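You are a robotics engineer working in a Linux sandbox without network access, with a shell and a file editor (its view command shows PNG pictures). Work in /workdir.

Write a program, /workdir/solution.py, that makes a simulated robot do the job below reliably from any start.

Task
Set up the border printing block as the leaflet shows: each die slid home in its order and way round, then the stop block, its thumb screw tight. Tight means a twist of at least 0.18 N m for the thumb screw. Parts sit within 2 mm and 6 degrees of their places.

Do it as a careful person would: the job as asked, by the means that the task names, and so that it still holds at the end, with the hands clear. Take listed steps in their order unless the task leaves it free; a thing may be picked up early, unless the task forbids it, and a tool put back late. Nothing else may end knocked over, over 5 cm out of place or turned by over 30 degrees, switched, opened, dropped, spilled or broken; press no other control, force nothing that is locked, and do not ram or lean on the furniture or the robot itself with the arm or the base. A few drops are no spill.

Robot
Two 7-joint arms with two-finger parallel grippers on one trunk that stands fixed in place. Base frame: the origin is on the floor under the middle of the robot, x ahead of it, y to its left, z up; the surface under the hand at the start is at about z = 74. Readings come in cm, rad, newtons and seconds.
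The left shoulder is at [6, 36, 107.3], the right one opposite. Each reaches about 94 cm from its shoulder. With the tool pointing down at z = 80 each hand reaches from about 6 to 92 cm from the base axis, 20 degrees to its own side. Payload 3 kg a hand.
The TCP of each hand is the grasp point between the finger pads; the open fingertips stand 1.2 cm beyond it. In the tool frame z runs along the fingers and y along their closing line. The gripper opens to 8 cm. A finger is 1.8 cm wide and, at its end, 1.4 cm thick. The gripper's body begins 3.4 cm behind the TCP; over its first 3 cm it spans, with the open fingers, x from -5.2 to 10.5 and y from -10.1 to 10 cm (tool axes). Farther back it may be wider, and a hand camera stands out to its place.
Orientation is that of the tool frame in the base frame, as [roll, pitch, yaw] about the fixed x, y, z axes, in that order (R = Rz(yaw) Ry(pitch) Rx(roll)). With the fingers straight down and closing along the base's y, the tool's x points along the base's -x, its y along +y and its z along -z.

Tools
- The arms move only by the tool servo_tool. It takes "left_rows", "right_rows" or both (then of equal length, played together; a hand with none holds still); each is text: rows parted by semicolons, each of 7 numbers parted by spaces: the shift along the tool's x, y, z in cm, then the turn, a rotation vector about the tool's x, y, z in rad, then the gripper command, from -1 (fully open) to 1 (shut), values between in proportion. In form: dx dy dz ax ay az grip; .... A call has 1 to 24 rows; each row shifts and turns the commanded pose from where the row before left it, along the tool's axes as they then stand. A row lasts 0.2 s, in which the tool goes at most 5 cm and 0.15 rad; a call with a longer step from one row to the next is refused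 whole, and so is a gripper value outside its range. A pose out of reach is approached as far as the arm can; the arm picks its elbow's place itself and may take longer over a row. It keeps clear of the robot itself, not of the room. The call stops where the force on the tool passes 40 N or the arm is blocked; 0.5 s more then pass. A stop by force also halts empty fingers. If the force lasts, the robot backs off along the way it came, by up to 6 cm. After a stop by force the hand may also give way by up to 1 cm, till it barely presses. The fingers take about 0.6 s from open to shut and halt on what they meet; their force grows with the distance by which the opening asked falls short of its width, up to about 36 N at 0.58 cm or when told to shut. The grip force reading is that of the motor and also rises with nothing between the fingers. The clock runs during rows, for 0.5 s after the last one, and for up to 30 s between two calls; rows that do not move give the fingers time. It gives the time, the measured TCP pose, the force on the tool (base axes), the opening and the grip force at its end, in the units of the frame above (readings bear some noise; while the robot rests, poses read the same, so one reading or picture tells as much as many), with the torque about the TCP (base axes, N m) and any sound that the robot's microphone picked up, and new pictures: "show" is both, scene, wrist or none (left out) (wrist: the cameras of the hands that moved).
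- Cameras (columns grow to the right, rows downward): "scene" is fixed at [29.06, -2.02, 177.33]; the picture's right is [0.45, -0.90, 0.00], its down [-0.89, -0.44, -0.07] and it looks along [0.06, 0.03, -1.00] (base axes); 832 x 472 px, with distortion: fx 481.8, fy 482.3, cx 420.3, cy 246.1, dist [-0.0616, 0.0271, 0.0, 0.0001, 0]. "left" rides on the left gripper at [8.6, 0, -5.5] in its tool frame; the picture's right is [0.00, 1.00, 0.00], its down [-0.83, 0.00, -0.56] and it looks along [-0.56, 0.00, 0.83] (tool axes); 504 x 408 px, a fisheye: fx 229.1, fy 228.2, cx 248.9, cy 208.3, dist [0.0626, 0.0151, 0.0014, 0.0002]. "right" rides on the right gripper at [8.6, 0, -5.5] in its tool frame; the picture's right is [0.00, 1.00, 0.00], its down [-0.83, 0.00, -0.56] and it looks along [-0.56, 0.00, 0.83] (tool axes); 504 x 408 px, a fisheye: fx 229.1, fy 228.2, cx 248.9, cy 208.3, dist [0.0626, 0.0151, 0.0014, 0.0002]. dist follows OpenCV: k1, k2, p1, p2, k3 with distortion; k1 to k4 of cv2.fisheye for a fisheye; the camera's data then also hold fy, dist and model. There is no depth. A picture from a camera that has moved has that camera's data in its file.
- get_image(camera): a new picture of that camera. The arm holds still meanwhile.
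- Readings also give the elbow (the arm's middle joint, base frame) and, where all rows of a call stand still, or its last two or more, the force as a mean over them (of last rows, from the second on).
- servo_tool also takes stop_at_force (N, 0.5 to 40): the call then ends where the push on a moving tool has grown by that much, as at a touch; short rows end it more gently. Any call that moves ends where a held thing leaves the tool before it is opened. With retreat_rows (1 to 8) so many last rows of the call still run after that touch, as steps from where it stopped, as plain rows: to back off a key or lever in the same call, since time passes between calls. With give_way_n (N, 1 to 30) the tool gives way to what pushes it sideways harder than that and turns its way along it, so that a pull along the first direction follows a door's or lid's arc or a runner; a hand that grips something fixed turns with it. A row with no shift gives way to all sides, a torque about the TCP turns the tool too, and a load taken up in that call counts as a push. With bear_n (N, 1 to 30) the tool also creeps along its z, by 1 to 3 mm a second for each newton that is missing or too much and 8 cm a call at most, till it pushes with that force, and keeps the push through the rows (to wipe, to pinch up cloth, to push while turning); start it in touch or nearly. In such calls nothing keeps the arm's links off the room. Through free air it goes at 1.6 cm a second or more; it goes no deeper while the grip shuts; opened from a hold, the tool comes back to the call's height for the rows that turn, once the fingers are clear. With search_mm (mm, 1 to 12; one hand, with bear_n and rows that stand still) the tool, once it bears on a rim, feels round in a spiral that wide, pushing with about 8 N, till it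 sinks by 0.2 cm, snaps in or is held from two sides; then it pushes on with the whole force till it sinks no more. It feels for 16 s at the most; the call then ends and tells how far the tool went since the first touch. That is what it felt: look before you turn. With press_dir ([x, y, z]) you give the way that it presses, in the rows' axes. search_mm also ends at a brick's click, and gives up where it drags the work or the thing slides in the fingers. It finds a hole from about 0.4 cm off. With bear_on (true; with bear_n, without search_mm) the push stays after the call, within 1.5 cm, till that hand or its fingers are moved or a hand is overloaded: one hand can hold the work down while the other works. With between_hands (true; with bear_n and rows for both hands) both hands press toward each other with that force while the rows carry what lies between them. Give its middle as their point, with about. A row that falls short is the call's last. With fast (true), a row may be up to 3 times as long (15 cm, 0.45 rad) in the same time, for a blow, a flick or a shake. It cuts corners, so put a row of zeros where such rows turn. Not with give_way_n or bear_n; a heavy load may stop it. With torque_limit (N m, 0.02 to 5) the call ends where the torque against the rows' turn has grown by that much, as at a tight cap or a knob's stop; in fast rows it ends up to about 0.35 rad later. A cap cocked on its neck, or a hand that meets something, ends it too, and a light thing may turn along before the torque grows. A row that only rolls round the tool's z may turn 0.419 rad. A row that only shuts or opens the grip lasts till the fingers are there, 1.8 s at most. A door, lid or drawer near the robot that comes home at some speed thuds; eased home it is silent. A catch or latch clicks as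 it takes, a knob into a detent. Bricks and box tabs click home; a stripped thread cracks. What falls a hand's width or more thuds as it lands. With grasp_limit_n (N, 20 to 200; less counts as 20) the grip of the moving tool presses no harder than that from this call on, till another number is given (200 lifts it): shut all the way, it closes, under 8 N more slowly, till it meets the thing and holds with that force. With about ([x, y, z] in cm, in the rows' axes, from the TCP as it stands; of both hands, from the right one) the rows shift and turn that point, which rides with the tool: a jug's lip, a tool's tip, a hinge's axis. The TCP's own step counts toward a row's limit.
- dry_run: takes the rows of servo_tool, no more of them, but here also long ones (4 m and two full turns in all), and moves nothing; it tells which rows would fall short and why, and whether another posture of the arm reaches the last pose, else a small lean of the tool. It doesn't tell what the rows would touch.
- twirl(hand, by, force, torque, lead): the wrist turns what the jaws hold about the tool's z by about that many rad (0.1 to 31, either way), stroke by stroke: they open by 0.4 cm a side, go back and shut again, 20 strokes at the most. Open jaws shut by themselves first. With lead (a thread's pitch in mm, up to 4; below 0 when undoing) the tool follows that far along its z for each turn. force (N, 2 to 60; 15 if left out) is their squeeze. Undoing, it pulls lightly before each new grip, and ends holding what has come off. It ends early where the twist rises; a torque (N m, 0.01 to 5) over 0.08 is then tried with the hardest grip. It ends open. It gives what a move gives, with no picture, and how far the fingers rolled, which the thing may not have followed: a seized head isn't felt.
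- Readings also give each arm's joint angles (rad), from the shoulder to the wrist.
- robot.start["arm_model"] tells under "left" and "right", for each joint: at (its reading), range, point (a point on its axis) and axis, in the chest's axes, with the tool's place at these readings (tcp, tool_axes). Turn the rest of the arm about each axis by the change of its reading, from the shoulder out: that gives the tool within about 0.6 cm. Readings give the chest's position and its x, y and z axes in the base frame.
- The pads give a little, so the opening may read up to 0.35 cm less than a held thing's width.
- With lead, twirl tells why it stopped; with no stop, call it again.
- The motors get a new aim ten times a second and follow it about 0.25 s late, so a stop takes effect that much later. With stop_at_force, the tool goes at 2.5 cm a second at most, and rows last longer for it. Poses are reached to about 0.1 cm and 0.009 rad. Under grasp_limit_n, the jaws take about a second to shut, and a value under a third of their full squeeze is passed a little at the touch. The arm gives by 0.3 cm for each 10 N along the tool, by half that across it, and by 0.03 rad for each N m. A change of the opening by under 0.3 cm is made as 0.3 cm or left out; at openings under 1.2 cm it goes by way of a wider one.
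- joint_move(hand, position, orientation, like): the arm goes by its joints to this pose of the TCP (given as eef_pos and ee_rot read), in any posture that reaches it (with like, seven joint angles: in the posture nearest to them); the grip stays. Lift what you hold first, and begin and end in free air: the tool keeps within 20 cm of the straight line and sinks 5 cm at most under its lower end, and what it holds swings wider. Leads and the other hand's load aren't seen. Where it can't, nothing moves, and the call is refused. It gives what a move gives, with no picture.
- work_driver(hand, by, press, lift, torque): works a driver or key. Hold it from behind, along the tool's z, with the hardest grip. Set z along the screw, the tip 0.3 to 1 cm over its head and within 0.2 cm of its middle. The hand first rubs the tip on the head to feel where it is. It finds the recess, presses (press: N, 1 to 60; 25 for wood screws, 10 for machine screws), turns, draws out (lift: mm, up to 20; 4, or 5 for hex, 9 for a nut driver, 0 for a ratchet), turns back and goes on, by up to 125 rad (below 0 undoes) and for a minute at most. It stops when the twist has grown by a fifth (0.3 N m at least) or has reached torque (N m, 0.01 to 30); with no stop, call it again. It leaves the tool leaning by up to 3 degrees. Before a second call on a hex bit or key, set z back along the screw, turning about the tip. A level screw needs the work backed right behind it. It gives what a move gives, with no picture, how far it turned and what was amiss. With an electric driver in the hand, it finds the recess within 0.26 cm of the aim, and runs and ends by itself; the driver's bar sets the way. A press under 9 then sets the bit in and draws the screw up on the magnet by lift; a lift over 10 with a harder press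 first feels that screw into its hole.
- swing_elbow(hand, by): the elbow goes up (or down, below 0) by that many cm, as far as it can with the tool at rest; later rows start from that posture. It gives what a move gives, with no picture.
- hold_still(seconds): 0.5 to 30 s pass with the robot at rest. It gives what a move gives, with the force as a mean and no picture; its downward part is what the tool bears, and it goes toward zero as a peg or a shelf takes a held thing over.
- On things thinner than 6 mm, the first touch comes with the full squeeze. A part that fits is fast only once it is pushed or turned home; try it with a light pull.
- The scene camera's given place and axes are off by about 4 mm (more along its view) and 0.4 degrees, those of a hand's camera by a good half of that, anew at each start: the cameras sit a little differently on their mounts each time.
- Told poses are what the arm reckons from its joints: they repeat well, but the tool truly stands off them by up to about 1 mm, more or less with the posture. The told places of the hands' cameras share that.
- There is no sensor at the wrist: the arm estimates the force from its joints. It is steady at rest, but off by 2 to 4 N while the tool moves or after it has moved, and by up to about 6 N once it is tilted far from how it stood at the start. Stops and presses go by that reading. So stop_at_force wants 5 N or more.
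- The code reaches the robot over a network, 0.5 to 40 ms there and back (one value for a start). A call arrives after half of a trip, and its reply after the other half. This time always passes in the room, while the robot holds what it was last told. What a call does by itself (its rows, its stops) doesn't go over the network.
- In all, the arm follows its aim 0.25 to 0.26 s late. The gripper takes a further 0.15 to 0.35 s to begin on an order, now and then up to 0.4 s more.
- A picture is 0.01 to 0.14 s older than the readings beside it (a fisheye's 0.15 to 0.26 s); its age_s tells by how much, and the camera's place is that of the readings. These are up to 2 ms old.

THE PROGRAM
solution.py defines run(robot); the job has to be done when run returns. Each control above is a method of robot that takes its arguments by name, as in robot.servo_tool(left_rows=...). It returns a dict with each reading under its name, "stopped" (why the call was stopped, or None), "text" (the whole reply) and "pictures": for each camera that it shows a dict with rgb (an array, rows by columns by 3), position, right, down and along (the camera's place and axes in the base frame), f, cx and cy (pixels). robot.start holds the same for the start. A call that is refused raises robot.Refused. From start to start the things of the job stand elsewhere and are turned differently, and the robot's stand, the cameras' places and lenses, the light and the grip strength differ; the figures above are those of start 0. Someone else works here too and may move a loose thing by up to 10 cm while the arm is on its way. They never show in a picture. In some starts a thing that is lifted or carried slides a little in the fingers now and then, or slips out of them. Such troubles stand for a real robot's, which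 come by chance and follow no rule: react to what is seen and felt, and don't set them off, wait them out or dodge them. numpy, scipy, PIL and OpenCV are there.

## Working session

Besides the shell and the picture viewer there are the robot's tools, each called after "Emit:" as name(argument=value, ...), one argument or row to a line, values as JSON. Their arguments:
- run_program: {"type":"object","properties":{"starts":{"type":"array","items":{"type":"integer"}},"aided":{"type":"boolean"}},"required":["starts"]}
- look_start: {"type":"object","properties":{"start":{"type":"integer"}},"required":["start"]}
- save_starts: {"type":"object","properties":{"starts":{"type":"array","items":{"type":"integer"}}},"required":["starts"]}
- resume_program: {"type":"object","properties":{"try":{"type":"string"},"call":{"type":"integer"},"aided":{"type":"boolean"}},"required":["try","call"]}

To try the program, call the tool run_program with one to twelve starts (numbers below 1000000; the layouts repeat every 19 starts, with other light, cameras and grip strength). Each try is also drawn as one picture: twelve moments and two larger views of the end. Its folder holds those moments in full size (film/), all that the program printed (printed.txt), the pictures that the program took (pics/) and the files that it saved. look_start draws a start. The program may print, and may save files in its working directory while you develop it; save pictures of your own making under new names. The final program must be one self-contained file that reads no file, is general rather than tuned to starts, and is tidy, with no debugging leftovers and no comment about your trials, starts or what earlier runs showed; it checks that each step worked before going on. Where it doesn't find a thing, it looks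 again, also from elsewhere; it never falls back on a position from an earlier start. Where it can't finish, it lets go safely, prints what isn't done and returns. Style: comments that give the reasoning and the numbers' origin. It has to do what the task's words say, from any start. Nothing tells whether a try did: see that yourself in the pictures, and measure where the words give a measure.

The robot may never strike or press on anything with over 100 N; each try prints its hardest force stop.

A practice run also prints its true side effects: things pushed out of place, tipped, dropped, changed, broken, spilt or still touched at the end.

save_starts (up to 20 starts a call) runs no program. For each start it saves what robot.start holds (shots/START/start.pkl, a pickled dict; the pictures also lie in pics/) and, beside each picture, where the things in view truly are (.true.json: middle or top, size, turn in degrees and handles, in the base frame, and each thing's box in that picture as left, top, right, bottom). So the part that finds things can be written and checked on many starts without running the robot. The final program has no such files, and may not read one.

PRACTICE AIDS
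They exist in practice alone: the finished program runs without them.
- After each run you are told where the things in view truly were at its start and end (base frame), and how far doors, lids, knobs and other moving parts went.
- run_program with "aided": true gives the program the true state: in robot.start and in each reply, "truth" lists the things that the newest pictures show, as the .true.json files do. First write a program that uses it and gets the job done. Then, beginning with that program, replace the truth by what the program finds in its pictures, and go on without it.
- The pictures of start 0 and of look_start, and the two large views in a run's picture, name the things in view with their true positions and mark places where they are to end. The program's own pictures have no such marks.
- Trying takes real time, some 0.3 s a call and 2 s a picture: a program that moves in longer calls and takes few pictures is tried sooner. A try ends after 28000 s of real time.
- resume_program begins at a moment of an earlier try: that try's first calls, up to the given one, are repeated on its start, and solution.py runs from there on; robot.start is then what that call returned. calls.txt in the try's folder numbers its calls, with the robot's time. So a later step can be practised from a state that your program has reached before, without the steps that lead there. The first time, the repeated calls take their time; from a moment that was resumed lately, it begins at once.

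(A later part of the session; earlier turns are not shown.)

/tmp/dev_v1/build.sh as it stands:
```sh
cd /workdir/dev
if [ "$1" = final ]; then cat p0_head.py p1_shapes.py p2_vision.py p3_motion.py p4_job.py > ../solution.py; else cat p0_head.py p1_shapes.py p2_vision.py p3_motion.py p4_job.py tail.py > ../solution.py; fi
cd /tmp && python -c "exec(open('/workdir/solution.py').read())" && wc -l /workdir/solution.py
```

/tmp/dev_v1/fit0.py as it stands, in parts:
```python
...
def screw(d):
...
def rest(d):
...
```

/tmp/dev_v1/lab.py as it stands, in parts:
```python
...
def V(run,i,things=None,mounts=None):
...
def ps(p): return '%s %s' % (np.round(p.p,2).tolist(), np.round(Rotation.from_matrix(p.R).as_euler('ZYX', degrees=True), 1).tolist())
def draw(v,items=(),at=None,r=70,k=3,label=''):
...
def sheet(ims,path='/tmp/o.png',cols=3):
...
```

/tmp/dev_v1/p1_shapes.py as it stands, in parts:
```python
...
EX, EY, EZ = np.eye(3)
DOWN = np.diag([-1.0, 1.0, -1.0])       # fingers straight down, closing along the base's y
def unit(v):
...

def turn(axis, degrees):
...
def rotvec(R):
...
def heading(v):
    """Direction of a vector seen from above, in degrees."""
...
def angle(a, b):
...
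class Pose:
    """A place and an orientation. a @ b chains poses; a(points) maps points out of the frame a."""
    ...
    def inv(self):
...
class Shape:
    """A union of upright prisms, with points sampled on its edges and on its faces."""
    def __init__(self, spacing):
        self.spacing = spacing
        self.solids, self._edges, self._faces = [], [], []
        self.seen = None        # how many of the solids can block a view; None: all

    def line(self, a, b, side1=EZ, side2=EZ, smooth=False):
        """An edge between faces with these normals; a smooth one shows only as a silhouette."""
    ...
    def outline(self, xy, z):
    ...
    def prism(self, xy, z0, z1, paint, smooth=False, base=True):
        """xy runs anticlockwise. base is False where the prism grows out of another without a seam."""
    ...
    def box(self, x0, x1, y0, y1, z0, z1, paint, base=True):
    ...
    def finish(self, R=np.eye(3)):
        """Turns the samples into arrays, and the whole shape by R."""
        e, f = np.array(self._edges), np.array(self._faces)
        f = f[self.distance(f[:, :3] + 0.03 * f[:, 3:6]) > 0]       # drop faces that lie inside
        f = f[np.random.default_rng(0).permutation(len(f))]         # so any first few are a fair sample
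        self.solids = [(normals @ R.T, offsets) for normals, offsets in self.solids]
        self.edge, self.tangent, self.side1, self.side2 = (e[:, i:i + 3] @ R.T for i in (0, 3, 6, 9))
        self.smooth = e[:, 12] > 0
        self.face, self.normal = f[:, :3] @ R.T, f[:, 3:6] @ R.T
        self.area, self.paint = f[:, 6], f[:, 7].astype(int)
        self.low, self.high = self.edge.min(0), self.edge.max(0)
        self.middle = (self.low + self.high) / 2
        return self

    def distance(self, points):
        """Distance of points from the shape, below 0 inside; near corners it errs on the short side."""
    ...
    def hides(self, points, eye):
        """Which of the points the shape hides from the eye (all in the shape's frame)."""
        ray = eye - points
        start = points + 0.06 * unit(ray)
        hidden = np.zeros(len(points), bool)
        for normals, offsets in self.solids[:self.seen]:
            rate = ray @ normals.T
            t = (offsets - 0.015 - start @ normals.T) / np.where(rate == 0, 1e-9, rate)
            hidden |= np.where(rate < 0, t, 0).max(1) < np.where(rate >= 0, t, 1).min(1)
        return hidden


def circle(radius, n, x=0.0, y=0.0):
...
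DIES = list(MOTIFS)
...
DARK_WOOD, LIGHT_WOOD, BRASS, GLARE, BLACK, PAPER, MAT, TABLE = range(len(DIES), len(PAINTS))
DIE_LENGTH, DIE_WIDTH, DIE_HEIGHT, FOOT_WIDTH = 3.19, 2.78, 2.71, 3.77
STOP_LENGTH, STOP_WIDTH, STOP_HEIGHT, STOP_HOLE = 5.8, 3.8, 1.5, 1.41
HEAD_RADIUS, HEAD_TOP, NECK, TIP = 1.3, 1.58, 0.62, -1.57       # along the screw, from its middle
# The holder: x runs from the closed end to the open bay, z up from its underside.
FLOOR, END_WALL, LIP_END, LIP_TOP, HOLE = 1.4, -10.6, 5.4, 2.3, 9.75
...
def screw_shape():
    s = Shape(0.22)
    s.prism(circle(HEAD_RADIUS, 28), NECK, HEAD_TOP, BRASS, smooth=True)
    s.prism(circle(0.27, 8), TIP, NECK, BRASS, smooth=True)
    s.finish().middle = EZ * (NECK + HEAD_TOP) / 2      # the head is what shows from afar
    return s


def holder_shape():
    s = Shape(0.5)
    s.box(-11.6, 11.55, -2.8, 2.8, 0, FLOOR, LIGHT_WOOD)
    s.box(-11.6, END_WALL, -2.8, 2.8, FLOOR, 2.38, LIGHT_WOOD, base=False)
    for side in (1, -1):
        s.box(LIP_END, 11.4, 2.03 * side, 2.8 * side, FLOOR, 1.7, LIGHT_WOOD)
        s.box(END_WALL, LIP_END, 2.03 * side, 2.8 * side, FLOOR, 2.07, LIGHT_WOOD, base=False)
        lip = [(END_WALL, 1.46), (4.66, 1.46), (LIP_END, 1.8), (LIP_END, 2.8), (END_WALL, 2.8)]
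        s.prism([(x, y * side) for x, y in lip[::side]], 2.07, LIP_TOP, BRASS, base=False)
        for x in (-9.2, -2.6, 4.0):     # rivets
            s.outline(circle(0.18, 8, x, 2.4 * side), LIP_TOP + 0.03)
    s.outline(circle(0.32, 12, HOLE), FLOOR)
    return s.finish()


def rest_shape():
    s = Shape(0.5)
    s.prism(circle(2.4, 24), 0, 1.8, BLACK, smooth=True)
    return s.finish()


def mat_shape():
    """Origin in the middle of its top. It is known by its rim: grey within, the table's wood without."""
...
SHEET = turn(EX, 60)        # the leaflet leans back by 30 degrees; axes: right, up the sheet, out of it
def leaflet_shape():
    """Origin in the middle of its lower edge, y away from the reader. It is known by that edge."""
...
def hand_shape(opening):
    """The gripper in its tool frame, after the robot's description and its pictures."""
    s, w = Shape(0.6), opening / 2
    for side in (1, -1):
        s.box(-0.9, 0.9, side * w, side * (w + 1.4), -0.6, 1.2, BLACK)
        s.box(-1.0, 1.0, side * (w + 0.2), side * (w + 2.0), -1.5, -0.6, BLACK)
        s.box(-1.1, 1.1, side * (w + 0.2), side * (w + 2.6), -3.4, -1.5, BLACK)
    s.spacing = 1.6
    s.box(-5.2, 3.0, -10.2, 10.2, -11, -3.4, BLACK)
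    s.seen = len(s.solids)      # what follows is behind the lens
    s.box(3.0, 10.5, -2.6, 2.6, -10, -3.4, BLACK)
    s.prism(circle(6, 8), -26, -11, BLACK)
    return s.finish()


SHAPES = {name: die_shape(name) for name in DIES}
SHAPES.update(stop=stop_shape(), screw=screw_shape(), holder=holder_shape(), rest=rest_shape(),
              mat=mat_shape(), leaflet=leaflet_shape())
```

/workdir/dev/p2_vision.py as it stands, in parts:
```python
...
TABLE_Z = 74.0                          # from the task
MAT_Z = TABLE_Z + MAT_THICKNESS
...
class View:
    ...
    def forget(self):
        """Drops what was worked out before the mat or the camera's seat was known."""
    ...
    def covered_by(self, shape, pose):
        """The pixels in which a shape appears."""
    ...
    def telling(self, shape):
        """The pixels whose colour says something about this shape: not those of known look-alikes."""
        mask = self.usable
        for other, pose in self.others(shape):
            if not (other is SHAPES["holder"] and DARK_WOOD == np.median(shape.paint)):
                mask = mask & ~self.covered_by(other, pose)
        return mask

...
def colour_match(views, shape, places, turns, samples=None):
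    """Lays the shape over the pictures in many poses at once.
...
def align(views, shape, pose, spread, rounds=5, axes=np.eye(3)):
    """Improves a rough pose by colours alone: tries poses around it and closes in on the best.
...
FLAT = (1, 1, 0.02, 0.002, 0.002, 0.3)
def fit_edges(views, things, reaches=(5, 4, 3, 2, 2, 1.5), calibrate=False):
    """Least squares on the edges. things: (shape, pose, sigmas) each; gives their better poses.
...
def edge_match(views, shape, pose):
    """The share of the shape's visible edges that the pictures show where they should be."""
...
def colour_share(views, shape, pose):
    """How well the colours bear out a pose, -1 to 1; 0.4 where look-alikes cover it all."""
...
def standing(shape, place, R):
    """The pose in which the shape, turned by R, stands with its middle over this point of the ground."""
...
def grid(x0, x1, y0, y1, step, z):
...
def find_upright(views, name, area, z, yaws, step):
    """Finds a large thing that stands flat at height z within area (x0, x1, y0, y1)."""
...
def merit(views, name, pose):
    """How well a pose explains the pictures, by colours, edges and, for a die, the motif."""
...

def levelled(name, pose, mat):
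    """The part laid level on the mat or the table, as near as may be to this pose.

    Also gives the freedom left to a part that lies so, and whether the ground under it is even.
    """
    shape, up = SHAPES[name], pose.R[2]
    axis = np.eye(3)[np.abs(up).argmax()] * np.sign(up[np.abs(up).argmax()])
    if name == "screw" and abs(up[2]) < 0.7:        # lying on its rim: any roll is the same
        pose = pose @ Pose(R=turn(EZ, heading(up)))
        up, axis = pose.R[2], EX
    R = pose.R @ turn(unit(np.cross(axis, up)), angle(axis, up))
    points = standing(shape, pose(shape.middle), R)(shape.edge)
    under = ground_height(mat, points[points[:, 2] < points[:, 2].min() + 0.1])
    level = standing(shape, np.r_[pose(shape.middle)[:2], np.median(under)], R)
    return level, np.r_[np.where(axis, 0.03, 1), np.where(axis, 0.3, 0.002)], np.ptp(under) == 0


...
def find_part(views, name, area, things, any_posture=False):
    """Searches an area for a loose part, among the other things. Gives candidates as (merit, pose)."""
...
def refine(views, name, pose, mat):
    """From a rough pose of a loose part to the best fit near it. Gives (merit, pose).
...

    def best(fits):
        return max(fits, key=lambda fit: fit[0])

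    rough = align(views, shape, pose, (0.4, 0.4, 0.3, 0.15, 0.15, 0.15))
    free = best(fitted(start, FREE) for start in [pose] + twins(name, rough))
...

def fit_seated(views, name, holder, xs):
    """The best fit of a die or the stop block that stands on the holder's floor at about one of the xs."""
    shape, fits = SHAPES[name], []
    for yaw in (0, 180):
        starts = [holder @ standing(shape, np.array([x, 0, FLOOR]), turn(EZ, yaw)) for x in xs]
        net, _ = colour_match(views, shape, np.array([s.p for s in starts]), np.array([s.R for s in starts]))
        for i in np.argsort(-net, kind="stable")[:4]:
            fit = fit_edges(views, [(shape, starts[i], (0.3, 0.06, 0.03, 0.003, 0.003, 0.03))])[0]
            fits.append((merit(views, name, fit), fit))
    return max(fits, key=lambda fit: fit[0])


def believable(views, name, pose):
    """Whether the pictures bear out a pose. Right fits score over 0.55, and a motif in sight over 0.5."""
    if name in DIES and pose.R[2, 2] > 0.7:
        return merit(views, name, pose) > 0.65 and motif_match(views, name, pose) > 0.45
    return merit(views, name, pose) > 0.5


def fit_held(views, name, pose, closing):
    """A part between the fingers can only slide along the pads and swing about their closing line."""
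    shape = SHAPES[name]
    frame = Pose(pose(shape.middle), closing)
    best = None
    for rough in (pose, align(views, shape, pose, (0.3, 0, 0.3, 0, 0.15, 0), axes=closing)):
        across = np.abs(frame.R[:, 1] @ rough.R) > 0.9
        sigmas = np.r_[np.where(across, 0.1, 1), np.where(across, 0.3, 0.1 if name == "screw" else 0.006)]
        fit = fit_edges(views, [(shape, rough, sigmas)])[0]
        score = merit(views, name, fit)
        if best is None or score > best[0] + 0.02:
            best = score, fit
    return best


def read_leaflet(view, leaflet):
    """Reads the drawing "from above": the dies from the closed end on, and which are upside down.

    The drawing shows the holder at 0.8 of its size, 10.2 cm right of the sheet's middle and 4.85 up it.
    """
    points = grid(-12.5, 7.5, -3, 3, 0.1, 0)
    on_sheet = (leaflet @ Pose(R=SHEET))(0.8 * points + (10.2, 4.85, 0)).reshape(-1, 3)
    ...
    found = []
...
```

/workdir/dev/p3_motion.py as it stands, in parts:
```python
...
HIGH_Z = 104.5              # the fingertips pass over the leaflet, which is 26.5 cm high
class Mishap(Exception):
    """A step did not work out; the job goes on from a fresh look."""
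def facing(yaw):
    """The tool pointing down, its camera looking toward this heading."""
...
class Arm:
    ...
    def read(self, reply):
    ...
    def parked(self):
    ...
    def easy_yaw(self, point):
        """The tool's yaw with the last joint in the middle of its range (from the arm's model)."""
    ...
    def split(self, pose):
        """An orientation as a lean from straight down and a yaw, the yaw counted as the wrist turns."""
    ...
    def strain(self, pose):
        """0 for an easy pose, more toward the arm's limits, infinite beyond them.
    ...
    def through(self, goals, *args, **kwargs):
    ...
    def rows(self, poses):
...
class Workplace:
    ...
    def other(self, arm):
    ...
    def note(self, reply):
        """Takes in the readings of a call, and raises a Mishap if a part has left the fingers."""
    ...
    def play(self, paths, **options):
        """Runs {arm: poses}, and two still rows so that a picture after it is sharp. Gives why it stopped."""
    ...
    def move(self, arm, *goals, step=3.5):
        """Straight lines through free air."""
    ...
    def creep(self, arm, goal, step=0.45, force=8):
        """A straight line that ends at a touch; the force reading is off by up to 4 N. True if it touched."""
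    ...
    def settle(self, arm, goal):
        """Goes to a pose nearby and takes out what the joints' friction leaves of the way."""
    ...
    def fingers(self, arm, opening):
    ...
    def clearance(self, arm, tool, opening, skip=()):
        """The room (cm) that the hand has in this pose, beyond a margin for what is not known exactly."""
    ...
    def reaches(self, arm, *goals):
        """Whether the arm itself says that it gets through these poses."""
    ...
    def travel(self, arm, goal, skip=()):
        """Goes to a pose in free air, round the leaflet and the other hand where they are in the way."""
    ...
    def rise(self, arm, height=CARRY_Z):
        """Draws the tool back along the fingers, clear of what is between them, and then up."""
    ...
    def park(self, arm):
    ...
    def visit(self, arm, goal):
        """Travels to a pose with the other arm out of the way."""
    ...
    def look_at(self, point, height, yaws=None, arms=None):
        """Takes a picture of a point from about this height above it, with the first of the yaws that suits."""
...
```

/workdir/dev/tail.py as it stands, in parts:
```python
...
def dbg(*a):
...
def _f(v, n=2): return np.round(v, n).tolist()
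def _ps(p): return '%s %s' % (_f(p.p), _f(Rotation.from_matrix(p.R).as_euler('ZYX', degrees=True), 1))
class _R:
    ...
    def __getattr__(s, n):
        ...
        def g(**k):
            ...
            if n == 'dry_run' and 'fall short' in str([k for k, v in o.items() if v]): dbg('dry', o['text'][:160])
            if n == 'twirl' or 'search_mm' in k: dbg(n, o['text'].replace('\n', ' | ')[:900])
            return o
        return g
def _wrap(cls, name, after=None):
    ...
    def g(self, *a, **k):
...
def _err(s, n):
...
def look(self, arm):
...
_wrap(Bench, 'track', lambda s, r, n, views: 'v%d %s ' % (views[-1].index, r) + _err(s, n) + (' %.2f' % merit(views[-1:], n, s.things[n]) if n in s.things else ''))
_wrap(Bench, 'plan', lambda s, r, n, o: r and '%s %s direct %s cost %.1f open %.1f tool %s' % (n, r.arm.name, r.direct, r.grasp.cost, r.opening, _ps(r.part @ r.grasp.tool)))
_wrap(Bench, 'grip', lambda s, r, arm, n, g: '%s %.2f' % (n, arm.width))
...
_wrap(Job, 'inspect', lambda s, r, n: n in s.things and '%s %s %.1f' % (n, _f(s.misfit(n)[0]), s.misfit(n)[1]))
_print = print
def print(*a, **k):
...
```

```bash
cd /workdir; grep -v "^ " runs/010_start3/dev.txt | awk '/inspect stop/{f=1} f' | cut -c1-700 | head -42; echo ======; grep -v "^ " runs/010_start0/dev.txt | awk '/inspect stop/{f=1} f' | cut -c1-170 | head -24
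```

```text
[350 557] inspect stop [0.02, -0.02, -0.02] 0.2 (1.1s)
[353 563] plan screw left direct True cost 0.0 open 2.9 tool [59.53, 6.04, 76.34] [78.7, -0.0, 180.0] (0.1s)
[357 568] track v76 True screw [59.13, 5.24, 76.1] [78.1, -90.0, 0.4] ERR [-0.07, 0.04, -0.0] yaw 169.0 tilt 90 0.84 (0.4s)
[358 568] plan screw left direct True cost 0.0 open 2.9 tool [59.31, 6.12, 76.35] [78.5, 0.0, 180.0] (0.0s)
[361 572] track v77 True screw [59.14, 5.23, 76.09] [76.0, -90.0, 2.3] ERR [-0.06, 0.03, -0.01] yaw 169.0 tilt 90 0.92 (0.5s)
[362 572] plan screw left direct True cost 0.0 open 2.9 tool [59.32, 6.11, 76.34] [78.3, 0.0, 180.0] (0.0s)
[365 579] grip screw 0.42 (0.0s)
[367 583] check_grasp v78 screw [-0.91, 0.03, 0.26] [-4.8, 89.7, 173.4] m 0.68 e 0.28 (0.5s)
[370 587] check_grasp v79 screw [-1.59, -0.02, 0.63] [2.1, 83.1, -177.7] m 0.79 e 0.35 (0.3s)
[374 594] check_grasp v80 screw [-1.63, -0.02, 0.64] [1.9, 82.6, -177.8] m 0.78 e 0.33 (0.4s)
[378 601] grip screw 2.42 (0.0s)
[382 611] hand_over  (1.0s)
[383 611] check_grasp v82 screw [-0.48, 0.01, 2.3] [-179.5, 4.1, 179.9] m 0.97 e 0.49 (0.4s)
[388 619] track_holder v83 holder [49.42, -2.16, 74.81] [-90.2, -0.1, 0.0] ERR [-0.08, 0.07, 0.0] yaw -90.0 tilt 0 c 0.84 e 0.35 (0.5s)
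[391 627] hold_holder  (0.6s)
[393 628] check_grasp v84 screw [-0.52, -0.04, 2.29] [-179.5, 4.6, -179.9] m 0.56 e 0.32 (0.7s)
[393 628] track_holder v84 holder [49.35, -2.2, 74.81] [-90.5, 0.0, -0.0] ERR [-0.05, 0.02, 0.0] yaw -90.0 tilt 0 c 0.62 e 0.37 (0.5s)
[395 632] check_grasp v85 screw [-0.57, -0.01, 2.28] [179.9, 6.2, -177.8] m 0.48 e 0.24 (0.4s)
[395 632] track_holder v85 holder [49.29, -2.2, 74.81] [-90.7, 0.0, -0.0] ERR [-0.11, 0.03, -0.0] yaw -91.0 tilt 0 c 0.55 e 0.35 (0.3s)
[398 640] PRINT depth 0.7044871040854019
[399 643] STOPPED servo_tool stopped in row 10 (right hand): the force on the tool changed by as much as was asked; the [[0.5, 0.3, -0.5], 5.59, [3.3, 1.0, 2.5], 2.43]
[399 643] PRINT depth 1.5644871040854014
[400 713] twirl clock: 712.7 | left_eef_pos: [49.41, 7.73, 76.57] | left_ee_rot: [3.14, 0.0, 1.558] | left_ft_force: [-1.7, -0.7, -1.1] | left_mean force: [-0.47, -0.45, -1.99] | left_torque: [0.47, 0.24, 0.1] | left_width: 5.59 | left_grip_force: 45.0 | left_joint angles: [0.499, 0.511, 0.065, 2.297, -0.101, 0.333, -0.932] | left_elbow: [25.61, 24.71, 130.8] | right_eef_pos: [49.19, -12.04, 80.11] | right_ee_rot: [3.135, -0.11, -1.25] | right_ft_force: [3.4, -1.0, 0.8] | right_mean force: [3.26, -1.16, 0.89] | right_torque: [0.42, 0.43, -0.16] | right_width: 3.86 | right_grip_force: 0.0 | right_joint angles: [0.239, 0.393, 0.244, 2.365, -0.464, 0.463, -0.998] | right_elbow: [24.5, -29.4, 13
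[400 713] PRINT  [ 49.19 -12.04  80.11]
[401 761] STOPPED twirl the force on the tool passed its limit at 40 N (the readings are from after the stop); the [[1.1, 1.2, -0.5], 5.59, [0.5, -0.8, 6.3], 0.0]
[401 761] twirl clock: 760.9 | left_eef_pos: [49.45, 7.78, 76.56] | left_ee_rot: [3.141, 0.002, 1.566] | left_ft_force: [1.1, 1.2, -0.5] | left_torque: [0.36, -0.07, 0.25] | left_width: 5.59 | left_grip_force: 45.2 | left_joint angles: [0.494, 0.513, 0.068, 2.297, -0.096, 0.333, -0.93] | left_elbow: [25.71, 24.69, 130.8] | right_eef_pos: [49.06, -11.86, 80.39] | right_ee_rot: [-3.072, -0.073, -2.049] | right_ft_force: [0.5, -0.8, 6.3] | right_torque: [0.15, 0.5, -0.11] | right_width: 0.0 | right_grip_force: 34.8 | right_joint angles: [0.353, 0.375, 0.145, 2.377, -0.365, 0.438, -0.272] | right_elbow: [23.59, -28.31, 133.7] | chest position: [-0.01, -0.0, 107.31] | chest axes: [[1.0, 0.0, 0.00
[401 761] PRINT the force on the tool passed its limit at 40 N (the readings are from after the stop); the commanded pose is now the measured one [ 49.06 -11.86  80.39]
[402 763] STOPPED twirl the jaws are shut, and hold nothing [[1.1, 1.2, -0.8], 5.59, [1.7, -0.7, 1.2], 0.0]
[402 763] twirl clock: 762.9 | left_eef_pos: [49.45, 7.77, 76.57] | left_ee_rot: [3.141, 0.002, 1.566] | left_ft_force: [1.1, 1.2, -0.8] | left_mean force: [0.98, 1.44, -0.62] | left_torque: [0.03, 0.01, 0.25] | left_width: 5.59 | left_grip_force: 44.8 | left_joint angles: [0.496, 0.511, 0.066, 2.297, -0.098, 0.333, -0.93] | left_elbow: [25.71, 24.69, 130.8] | right_eef_pos: [49.06, -11.86, 80.4] | right_ee_rot: [-3.072, -0.075, -2.045] | right_ft_force: [1.7, -0.7, 1.2] | right_mean force: [1.82, -0.29, 1.61] | right_torque: [0.11, 0.47, -0.12] | right_width: 0.0 | right_grip_force: 34.7 | right_joint angles: [0.353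, 0.375, 0.147, 2.377, -0.367, 0.44, -0.274] | right_elbow: [23.59, -28.31, 
[402 763] PRINT the jaws are shut, and hold nothing [ 49.06 -11.86  80.4 ]
[403 765] STOPPED twirl the jaws are shut, and hold nothing [[1.0, 1.3, -0.8], 5.59, [1.6, -0.4, 0.9], 0.0]
[403 765] twirl clock: 764.9 | left_eef_pos: [49.45, 7.76, 76.57] | left_ee_rot: [3.141, 0.002, 1.566] | left_ft_force: [1.0, 1.3, -0.8] | left_mean force: [1.01, 1.32, -0.69] | left_torque: [0.05, -0.01, 0.25] | left_width: 5.59 | left_grip_force: 45.1 | left_joint angles: [0.496, 0.511, 0.066, 2.297, -0.098, 0.333, -0.93] | left_elbow: [25.71, 24.69, 130.8] | right_eef_pos: [49.06, -11.85, 80.4] | right_ee_rot: [-3.072, -0.075, -2.044] | right_ft_force: [1.6, -0.4, 0.9] | right_mean force: [1.69, -0.5, 1.04] | right_torque: [0.12, 0.48, -0.11] | right_width: 0.0 | right_grip_force: 34.7 | right_joint angles: [0.353, 0.375, 0.147, 2.377, -0.367, 0.44, -0.274] | right_elbow: [23.59, -28.31, 
[403 765] PRINT the jaws are shut, and hold nothing [ 49.06 -11.85  80.4 ]
[404 767] STOPPED twirl the jaws are shut, and hold nothing [[1.0, 1.3, -0.8], 5.59, [1.6, -0.4, 1.1], 0.0]
[404 767] twirl clock: 766.9 | left_eef_pos: [49.45, 7.75, 76.57] | left_ee_rot: [3.141, 0.002, 1.566] | left_ft_force: [1.0, 1.3, -0.8] | left_mean force: [1.06, 1.25, -0.72] | left_torque: [0.04, -0.01, 0.25] | left_width: 5.59 | left_grip_force: 44.7 | left_joint angles: [0.496, 0.511, 0.066, 2.297, -0.098, 0.333, -0.93] | left_elbow: [25.71, 24.69, 130.8] | right_eef_pos: [49.06, -11.85, 80.4] | right_ee_rot: [-3.072, -0.075, -2.044] | right_ft_force: [1.6, -0.4, 1.1] | right_mean force: [1.63, -0.44, 1.0] | right_torque: [0.13, 0.48, -0.12] | right_width: 0.0 | right_grip_force: 35.0 | right_joint angles: [0.353, 0.375, 0.147, 2.377, -0.367, 0.44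, -0.274] | right_elbow: [23.59, -28.31, 
[404 767] PRINT the jaws are shut, and hold nothing [ 49.06 -11.85  80.4 ]
[405 769] STOPPED twirl the jaws are shut, and hold nothing [[1.1, 1.2, -0.6], 5.59, [1.9, 0.0, 0.6], 0.0]
[405 769] twirl clock: 769.0 | left_eef_pos: [49.45, 7.75, 76.57] | left_ee_rot: [3.141, 0.002, 1.566] | left_ft_force: [1.1, 1.2, -0.6] | left_mean force: [1.1, 1.24, -0.74] | left_torque: [0.04, 0.0, 0.24] | left_width: 5.59 | left_grip_force: 45.1 | left_joint angles: [0.496, 0.511, 0.066, 2.297, -0.098, 0.333, -0.93] | left_elbow: [25.71, 24.69, 130.8] | right_eef_pos: [49.06, -11.86, 80.4] | right_ee_rot: [-3.072, -0.075, -2.044] | right_ft_force: [1.9, 0.0, 0.6] | right_mean force: [1.63, -0.4, 0.98] | right_torque: [0.11, 0.48, -0.11] | right_width: 0.0 | right_grip_force: 34.8 | right_joint angles: [0.353, 0.375, 0.147, 2.377, -0.367, 0.44, -0.274] | right_elbow: [23.59, -28.31, 133.
[405 769] PRINT the jaws are shut, and hold nothing [ 49.06 -11.86  80.4 ]
[415 785] track_holder v86 holder [49.19, -2.37, 74.8] [-91.0, 0.0, 0.1] ERR [-0.12, 0.05, -0.01] yaw -91.0 tilt 0 c 0.72 e 0.31 (0.5s)
[415 785] track_holder v86 holder [49.17, -2.46, 74.81] [-91.0, -0.0, 0.1] ERR [-0.13, -0.03, 0.0] yaw -91.0 tilt 0 c 0.67 e 0.31 (0.2s)
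[415 785] spot v86 screw unknown (0.9s)
======
[329 536] inspect stop [0.07, 0.02, -0.02] 0.3 (1.0s)
[330 536] plan screw right direct False cost 0.0 open 2.9 tool [38.54, 7.41, 76.32] [-91.5, -0.0, -180.0] (0.0s)
[334 540] track v72 True screw [38.84, 8.29, 76.1] [-92.2, -90.0, -0.8] ERR [0.04, -0.11, -0.0] yaw -1.0 tilt 90 0.69 (0.5s)
[335 540] plan screw right direct False cost 0.0 open 2.9 tool [38.79, 7.39, 76.35] [-92.9, 0.0, -180.0] (0.0s)
[338 544] track v73 True screw [38.83, 8.3, 76.09] [-84.0, -90.0, -7.4] ERR [0.03, -0.1, -0.01] yaw -1.0 tilt 90 0.79 (0.6s)
[339 544] plan screw right direct False cost 0.0 open 2.9 tool [38.8, 7.4, 76.34] [-91.4, 0.0, -180.0] (0.0s)
[342 551] grip screw 0.43 (0.0s)
[344 555] check_grasp v74 screw [-0.85, 0.02, 0.05] [-158.2, 89.9, 20.9] m 0.82 e 0.31 (0.5s)
[348 563] STOPPED servo_tool stopped in row 12 (right hand): the force on the tool changed by as much as was asked; the [[-1.4, 1.2, -0.2], 5.53, [-0.8, -0.1, -0.2], 0.43
[350 567] put_down  (0.0s)
[351 567] plan screw right direct False cost 0.0 open 2.9 tool [37.46, -2.09, 76.4] [-87.4, -0.1, 180.0] (0.0s)
[355 570] track v75 True screw [37.44, -1.14, 76.1] [-86.7, -90.0, 0.2] ERR [-0.06, -0.14, -0.0] yaw 3.0 tilt 90 0.69 (0.6s)
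[356 570] plan screw right direct False cost 0.0 open 2.9 tool [37.49, -2.04, 76.35] [-86.5, 0.0, 180.0] (0.0s)
[359 574] track v76 True screw [37.45, -1.12, 76.09] [-87.7, -90.0, 1.4] ERR [-0.05, -0.12, -0.01] yaw 3.0 tilt 90 0.86 (0.7s)
[360 574] plan screw right direct False cost 0.0 open 2.9 tool [37.51, -2.02, 76.34] [-86.3, 0.0, 180.0] (0.0s)
[363 582] grip screw 0.41 (0.0s)
[365 586] check_grasp v77 screw [-0.67, 0.03, 0.13] [-180.0, 87.5, -0.0] m 0.73 e 0.25 (0.5s)
[371 598] put_down  (0.0s)
[372 598] plan screw right direct False cost 0.0 open 2.9 tool [37.53, -2.03, 76.37] [-86.1, -0.1, 180.0] (0.0s)
[376 601] track v78 True screw [37.46, -0.9, 76.1] [-88.3, -90.0, 2.4] ERR [-0.04, -0.1, -0.0] yaw 4.0 tilt 90 0.72 (0.6s)
[377 601] plan screw right direct False cost 0.0 open 2.9 tool [37.53, -1.8, 76.35] [-85.8, 0.0, 180.0] (0.0s)
[380 605] track v79 True screw [37.48, -0.86, 76.09] [-88.4, -90.0, 2.5] ERR [-0.02, -0.06, -0.01] yaw 4.0 tilt 90 0.86 (0.8s)
[381 605] plan screw right direct False cost 0.0 open 2.9 tool [37.55, -1.76, 76.34] [-85.9, 0.0, 180.0] (0.0s)
[384 613] grip screw 0.41 (0.0s)
```

```bash
cd /workdir; grep -v "^ " runs/010_start3/dev.txt | awk '/spot v86/{f=1} f' | cut -c1-200 | head -14; cat > /tmp/a.py <<'E'
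exec(open('/workdir/dev/lab.py').read())
r='010_start3'
ims=[]
for i in (79,81,82,84,85,86):
    v=V(r,i); nx=V(r,i+1)
    if i==81: p=fit_edges([v],[(SHAPES['screw'],v.things['screw'],(0.2, 0.2, 0.15, 0.02, 0.02, 0.01))])[0]; print(ps(p),ps(v.things['screw']),v.e['truth']['screw'])
    elif i==86: p=v.things['screw']
    else: p=fit_held([v],'screw',v.things['screw'],v.grippers[v.hand=='right'][1].R)[1]
    print(i,ps(p),v.e['truth']['screw']['centre'],v.e['truth']['screw']['tilt'])
    ims.append(draw(v,[('screw',p)]+[('stop',v.things['stop'])]*(i>83),at=p.p,label=str(i),r=65))
sheet(ims)
E
python /tmp/a.py
```

```text
[415 785] spot v86 screw unknown (0.9s)
[415 785] track v86 False screw unknown (1.4s)
[415 785] inspect False (2.0s)
[430 809] track_holder v87 holder [49.27, -2.46, 74.8] [-90.7, 0.0, -0.1] ERR [-0.03, -0.03, -0.01] yaw -91.0 tilt 0 c 0.76 e 0.41 (4.0s)
[430 809] spot v87 screw [49.25, -12.47, 76.43] [155.5, 0.0, 0.0] ERR [0.15, -0.27, -1.07] yaw -35.0 tilt 0 0.69 (6.6s)
[430 809] search  (10.9s)
[431 809] plan screw right direct True cost 0.0 open 5.0 tool [49.25, -12.47, 78.4] [-69.5, -0.0, -180.0] (0.1s)
[435 824] track_holder v95 holder [49.19, -2.42, 74.81] [-91.1, -0.0, 0.0] ERR [-0.11, 0.01, -0.0] yaw -91.0 tilt 0 c 0.74 e 0.34 (0.5s)
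[435 824] spot v95 screw unknown (1.3s)
[435 824] track v95 False screw unknown (2.1s)
[450 847] track_holder v96 holder [49.27, -2.47, 74.8] [-90.7, -0.1, -0.1] ERR [-0.03, -0.04, -0.01] yaw -91.0 tilt 0 c 0.78 e 0.41 (3.9s)
[450 847] spot v96 screw [49.44, -12.44, 77.13] [171.3, 13.1, 2.9] ERR [0.34, -0.24, -0.37] yaw -35.0 tilt 0 0.82 (8.7s)
[450 847] search  (12.9s)
[451 847] plan screw right direct True cost 0.0 open 5.0 tool [49.01, -12.28, 79.05] [-99.4, -2.8, -166.9] (0.1s)
79 [39.31, -2.86, 81.97] [89.7, -38.4, 0.1] [39.3, -2.1, 81.7] 45
[39.34, -2.57, 81.9] [89.7, -38.5, 0.2] [39.31, -2.9, 81.98] [89.7, -38.0, 0.2] {'name': 'thumb screw', 'centre': [39.3, -2.1, 81.7], 'size': [2.6, 2.6, 3.2], 'yaw': 107.0, 'tilt': 45, 'foot_top_z': [79.5, 83.9]}
81 [39.34, -2.57, 81.9] [89.7, -38.5, 0.2] [39.3, -2.1, 81.7] 45
82 [39.34, -2.09, 81.71] [89.5, -42.5, 0.1] [39.4, -2.1, 81.8] 45
84 [49.41, -12.02, 82.03] [89.0, -0.6, 0.3] [49.5, -12.1, 82.1] 3
85 [49.24, -12.13, 79.72] [89.7, -1.6, 2.2] [49.3, -12.2, 79.8] 2
86 [49.17, -11.95, 77.09] [-90.7, 0.0, -0.0] [49.1, -12.2, 77.5] 0
```

View /tmp/o.png

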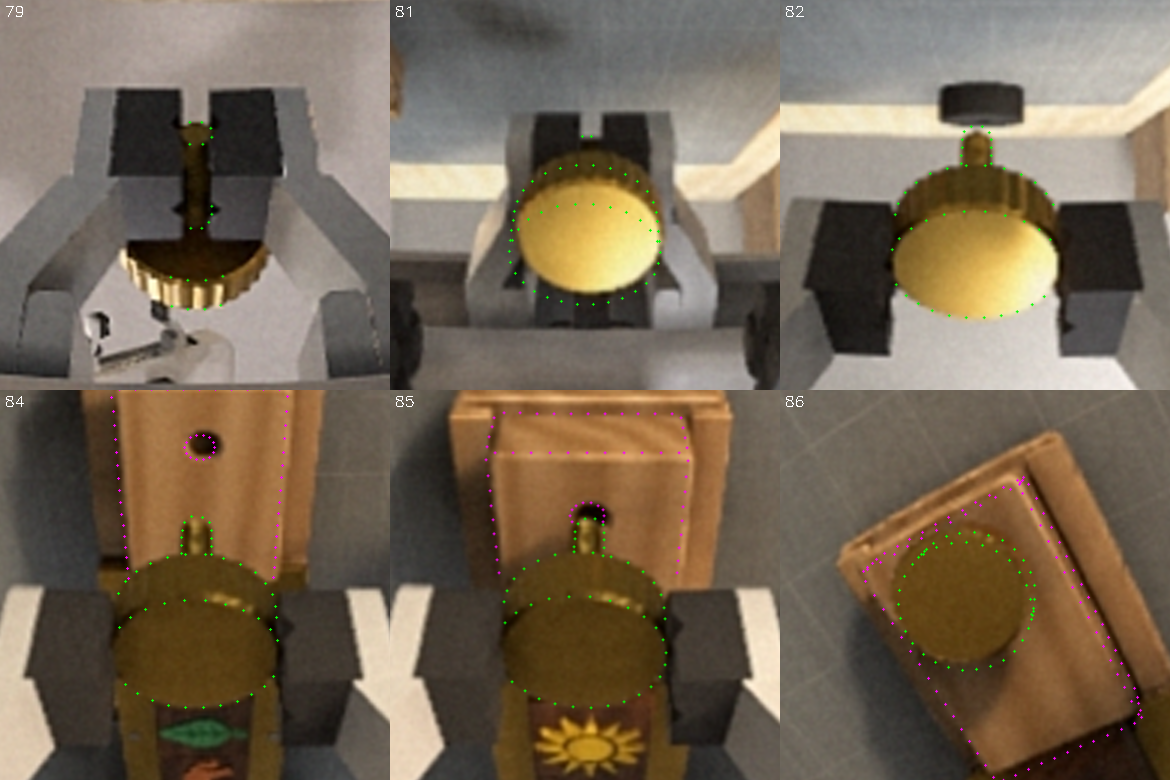

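```bash
cd /workdir; cat > /tmp/ed.py <<'E'
class F:
    def __init__(s,p): s.p='/workdir/dev/'+p; s.s=open(s.p).read()
    def rep(s,a,b,n=1):
        assert s.s.count(a)==n,(a,s.s.count(a))
        s.s=s.s.replace(a,b); s.save()
    def between(s,a,b,new):
        """replace from the start of a up to (not including) b"""
        assert s.s.count(a)==1,(a,s.s.count(a))
        i=s.s.index(a); j=s.s.index(b,i+1) if b else len(s.s)
        s.s=s.s[:i]+new+s.s[j:]; s.save()
    def save(s): open(s.p,'w').write(s.s)
E
cp /tmp/ed.py dev/ed.py; python - <<'E'
exec(open('/workdir/dev/ed.py').read())
f=F('p1_shapes.py')
f.rep('''        self.seen = None        # how many of the solids can block a view; None: all
''','''        self.seen = slice(None)     # the solids that can block a view
''')
f.rep('''        self.middle = (self.low + self.high) / 2
''','''        self.middle = (self.low + self.high) / 2
        self.material = np.bincount(self.paint).argmax()
''')
f.rep("self.solids[:self.seen]","self.solids[self.seen]")
f.rep("    s.seen = len(s.solids)      # what follows is behind the lens","    s.seen = slice(len(s.solids))       # what follows is behind the lens")
f.rep('''    for side in (1, -1):
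        s.box(LIP_END, 11.4, 2.03 * side, 2.8 * side, FLOOR, 1.7, LIGHT_WOOD)
        s.box(END_WALL, LIP_END, 2.03 * side, 2.8 * side, FLOOR, 2.07, LIGHT_WOOD, base=False)
        lip = [(END_WALL, 1.46), (4.66, 1.46), (LIP_END, 1.8), (LIP_END, 2.8), (END_WALL, 2.8)]
        s.prism([(x, y * side) for x, y in lip[::side]], 2.07, LIP_TOP, BRASS, base=False)
        for x in (-9.2, -2.6, 4.0):     # rivets
            s.outline(circle(0.18, 8, x, 2.4 * side), LIP_TOP + 0.03)
    s.outline(circle(0.32, 12, HOLE), FLOOR)
    return s.finish()
''','''    for side in (1, -1):
        s.box(LIP_END, 11.4, 2.03 * side, 2.8 * side, FLOOR, 1.7, LIGHT_WOOD)
        s.box(END_WALL, LIP_END, 2.03 * side, 2.8 * side, FLOOR, 2.07, LIGHT_WOOD, base=False)
    s.outline(circle(0.32, 12, HOLE), FLOOR)
    return with_lips(s)


def with_lips(s):
    """Adds the holder's two brass lips, with their rivets."""
    lip = [(END_WALL, 1.46), (4.66, 1.46), (LIP_END, 1.8), (LIP_END, 2.8), (END_WALL, 2.8)]
    for side in (1, -1):
        s.prism([(x, y * side) for x, y in lip[::side]], 2.07, LIP_TOP, BRASS, base=False)
        for x in (-9.2, -2.6, 4.0):
            s.outline(circle(0.18, 8, x, 2.4 * side), LIP_TOP + 0.03)
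    return s.finish()
''')
f.rep('''              mat=mat_shape(), leaflet=leaflet_shape())''','''              mat=mat_shape(), leaflet=leaflet_shape())
LIPS = with_lips(Shape(1))''')
f=F('p2_vision.py')
f.rep('''            if not (other is SHAPES["holder"] and DARK_WOOD == np.median(shape.paint)):
                mask = mask & ~self.covered_by(other, pose)
''','''            if other.material != LIGHT_WOOD or shape.material == LIGHT_WOOD:
                mask = mask & ~self.covered_by(other, pose)
            elif other is SHAPES["holder"] and shape.material == BRASS:
                mask = mask & ~self.covered_by(LIPS, pose)
''')
f.between("def fit_seated(","def believable",'''def fit_seated(views, name, starts):
    """The best fit of a part that is guided by the holder, from the starts whose colours suit best."""
    shape = SHAPES[name]
    sigmas = (0.06, 0.06, 0.3, 0.02, 0.02, 0.01) if name == "screw" else (0.3, 0.06, 0.03, 0.003, 0.003, 0.03)
    net, _ = colour_match(views, shape, np.array([s.p for s in starts]), np.array([s.R for s in starts]))
    fits = [fit_edges(views, [(shape, starts[i], sigmas)])[0] for i in np.argsort(-net, kind="stable")[:5]]
    return best_of((merit(views, name, fit), fit) for fit in fits)


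''')
f.rep('''def levelled(''','''def best_of(fits):
    return max(fits, key=lambda fit: fit[0])


def levelled(''')
f.rep('''    def best(fits):
        return max(fits, key=lambda fit: fit[0])

''','')
f.s=f.s.replace("= best(","= best_of("); f.save()
f.between("def fit_held(","def read_leaflet",'''def fit_held(views, name, pose, tool):
    """A part between the fingers can only slide along the pads and swing about their closing line.

    Gives (merit, pose). As a slide is rare, a fit far from the last pose has to be clearly better.
    """
    shape, fits = SHAPES[name], []
    across = np.abs(tool.R[:, 1] @ pose.R)
    sigmas = np.r_[np.where(across > 0.9, 0.1, 1), np.where(across > 0.9, 0.3, 0.1 if name == "screw" else 0.006)]
    starts = [align(views, shape, pose, (s, 0.05, s, 0, s / 2, 0), axes=tool.R) for s in (0.25, 0.6)]
    for start in [pose] + starts:
        fit = fit_edges(views, [(shape, start, sigmas)])[0]
        fits.append((merit(views, name, fit) - 0.1 * min(np.linalg.norm(fit.p - pose.p), 1), fit))
    return best_of(fits)


''')
E
python - <<'E'
exec(open('/workdir/dev/ed.py').read())
f=F('p4_job.py')
f.between("\n\n# ---"+"-"*95+"\n# Finding, taking",None,open('/workdir/dev/p4_job.py').read()) if 0 else None
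E
cat > dev/p4_job.py <<'E'


# --------------------------------------------------------------------------------------------------
# Keeping track of the things on the table
# --------------------------------------------------------------------------------------------------

PARTS = DIES + ["stop", "screw"]
BAY = 8.2                           # where a die is set into the bay, 1.2 cm short of the lips
STOP_PLACE = HOLE - STOP_HOLE       # its hole over the thread; it then just touches the lips
STOP_TOP = FLOOR + STOP_HEIGHT
SCREW_SEAT = STOP_TOP - NECK        # the screw's middle with its head on the stop block


class Bench(Workplace):
    """Finds the things on the table, and finds them again when they have moved."""

    def __init__(self, robot):
        super().__init__(robot)
        self.places = {}        # each part's place in the holder's frame, in the order of fitting

    def overview(self, nearer=0):
        """Both hands pass over the table side by side, above everything, and take eight pictures."""
        views = []
        for x, y in ((58, 10), (58, -10), (38, -10), (38, 10)):
            goals = {arm: Pose((x - nearer, y + 20 * arm.side, HIGH_Z), DOWN) for arm in self.arms}
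            self.play({arm: arm.through([goal], 4, ease=True) for arm, goal in goals.items()})
            views += [self.look(arm) for arm in self.arms]
        self.play({arm: arm.through([arm.park], 4, ease=True) for arm in self.arms})
        return views

    def surroundings(self, point=None, reach=14):
        """The area (x0, x1, y0, y1) around a point, or the whole mat. The table ends 5 cm before the mat."""
        rim = self.things["mat"](SHAPES["mat"].edge)
        corners = rim if point is None else np.array([point])
        (x0, y0, _), (x1, y1, _) = corners.min(0) - reach, corners.max(0) + reach
        x0 = max(x0, rim[:, 0].min() - 5)
        return x0, max(x1, x0 + reach), y0, y1

    def find_fixtures(self):
        """Finds the mat, the leaflet, the holder and the screw rest. Gives the pictures."""
        for nearer in (0, 6, -6):
            views = self.overview(nearer)
            self.things.clear()
            for name, z, yaws, step in (("mat", MAT_Z, range(0, 180, 10), 3),
                                        ("leaflet", TABLE_Z, range(-140, -35, 10), 2.5),
                                        ("holder", MAT_Z, range(0, 360, 15), 2),
                                        ("rest", MAT_Z, [0], 1.5)):
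                area = (30, 80, -30, 30) if name == "mat" else self.surroundings(reach=24 * (name == "leaflet"))
                pose = find_upright(views, name, area, z, yaws, step)
                if pose is not None and colour_share(views, SHAPES[name], pose) > 0.15:
                    self.things[name] = pose
                if "mat" not in self.things:
                    break
                if name == "mat":
                    for view in views:
                        view.forget()
            if {"leaflet", "holder"} <= set(self.things):
                return views
        raise Mishap("the mat, the leaflet or the holder is not to be seen")

    def calibrate(self, arm):
        """Finds how the camera sits on the hand, from how the holder seems to shift as the hand turns."""
        for _ in range(3):
            self.mounts[arm.name] = np.zeros(6)
            views, seen = [], []
            for yaw in (-80, 0, 80):
                point = self.things["holder"].p
                yaws = list(arm.easy_yaw(point) + yaw + np.array([0, 20, -20]))
                views.append(self.look_at(point + EZ * FLOOR, 10, yaws, [arm]))
                seen.append(self.track_holder(views[-1:], (1, 1, 0.5, 0.002, 0.002, 0.3)).p - EZ * MAT_Z)
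            A = np.vstack([np.hstack([np.eye(3)[:, :2], -view.told.R]) for view in views])
            x = np.linalg.lstsq(A, np.concatenate(seen), rcond=0.05)[0]
            holder = Pose((*x[:2], MAT_Z), turn(EZ, heading(self.things["holder"].R[:, 0])))
            if np.abs(A @ x - np.concatenate(seen)).max() < 0.3:        # else it was moved meanwhile
                self.mounts[arm.name][:3] = x[2:]
                self.things["holder"] = fit_edges(views, [(SHAPES["holder"], holder, FLAT)], calibrate=True)[0]
                return
        raise Mishap(f"the {arm.name} camera's pictures do not agree")

    def read_order(self):
        """Gives the dies from the closed end on, each with whether the leaflet has it upside down."""
        for height, yaw in ((13, 0), (17, 20), (11, -20), (20, 0)):
            leaflet = self.things["leaflet"]
            view = self.look_at(leaflet(SHEET @ (9, 4.85, 0)), height, [heading(leaflet.R[:, 1]) + yaw])
            order = read_leaflet(view, leaflet)
            if order:
                print("The leaflet shows:", ", ".join(n + " (upside down)" * flipped for n, flipped in order))
                return order
        raise Mishap("the leaflet cannot be read")

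    def prepare(self):
        views = self.find_fixtures()
        for arm in self.arms:
            self.calibrate(arm)
        for slot, (name, flipped) in enumerate(self.read_order()):
            self.places[name] = Pose((END_WALL + (slot + 0.5) * DIE_LENGTH, 0, FLOOR), turn(EZ, 180 * flipped))
        self.places["stop"] = Pose((STOP_PLACE, 0, FLOOR + STOP_HEIGHT / 2))
        self.places["screw"] = Pose((HOLE, 0, SCREW_SEAT))
        for view in views:
            view.forget()
        self.survey(views)

    def in_holder(self, name):
        return self.things["holder"].inv() @ self.things[name]

    def held(self, name):
        return name in [arm.holds for arm in self.arms]

    def seated(self, name):
        """Whether a part stands on the holder's floor in line with the channel; the screw: in its hole."""
        if name not in self.things or self.held(name):
            return False
        pose = self.in_holder(name)
        x, y, z = pose(SHAPES[name].low * EZ)
        if name == "screw":
            return np.hypot(x - HOLE, y) < 0.6 and z < STOP_TOP - 0.5 and pose.R[2, 2] > 0.95
        return abs(x) < 11 and abs(y) < 0.3 and abs(z - FLOOR) < 0.3 and min(abs(pose.R[0, 0]), pose.R[2, 2]) > 0.99

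    def misfit(self, name):
        """How far a part is from its place: the shift in the holder's axes (cm) and the turn (degrees)."""
        pose, place = self.in_holder(name), self.places[name]
        turned = angle(pose.R[:, 2], EZ)
        if name != "screw":
            along = angle(pose.R[:, 0], place.R[:, 0])
            turned = max(turned, min(along, 180 - along) if name == "sun" else along)
        return pose.p - place.p, turned

    def track_holder(self, views, sigmas=FLAT, pushed=0):
        """Updates the holder's pose. pushed: how far it may have been shoved toward its closed end."""
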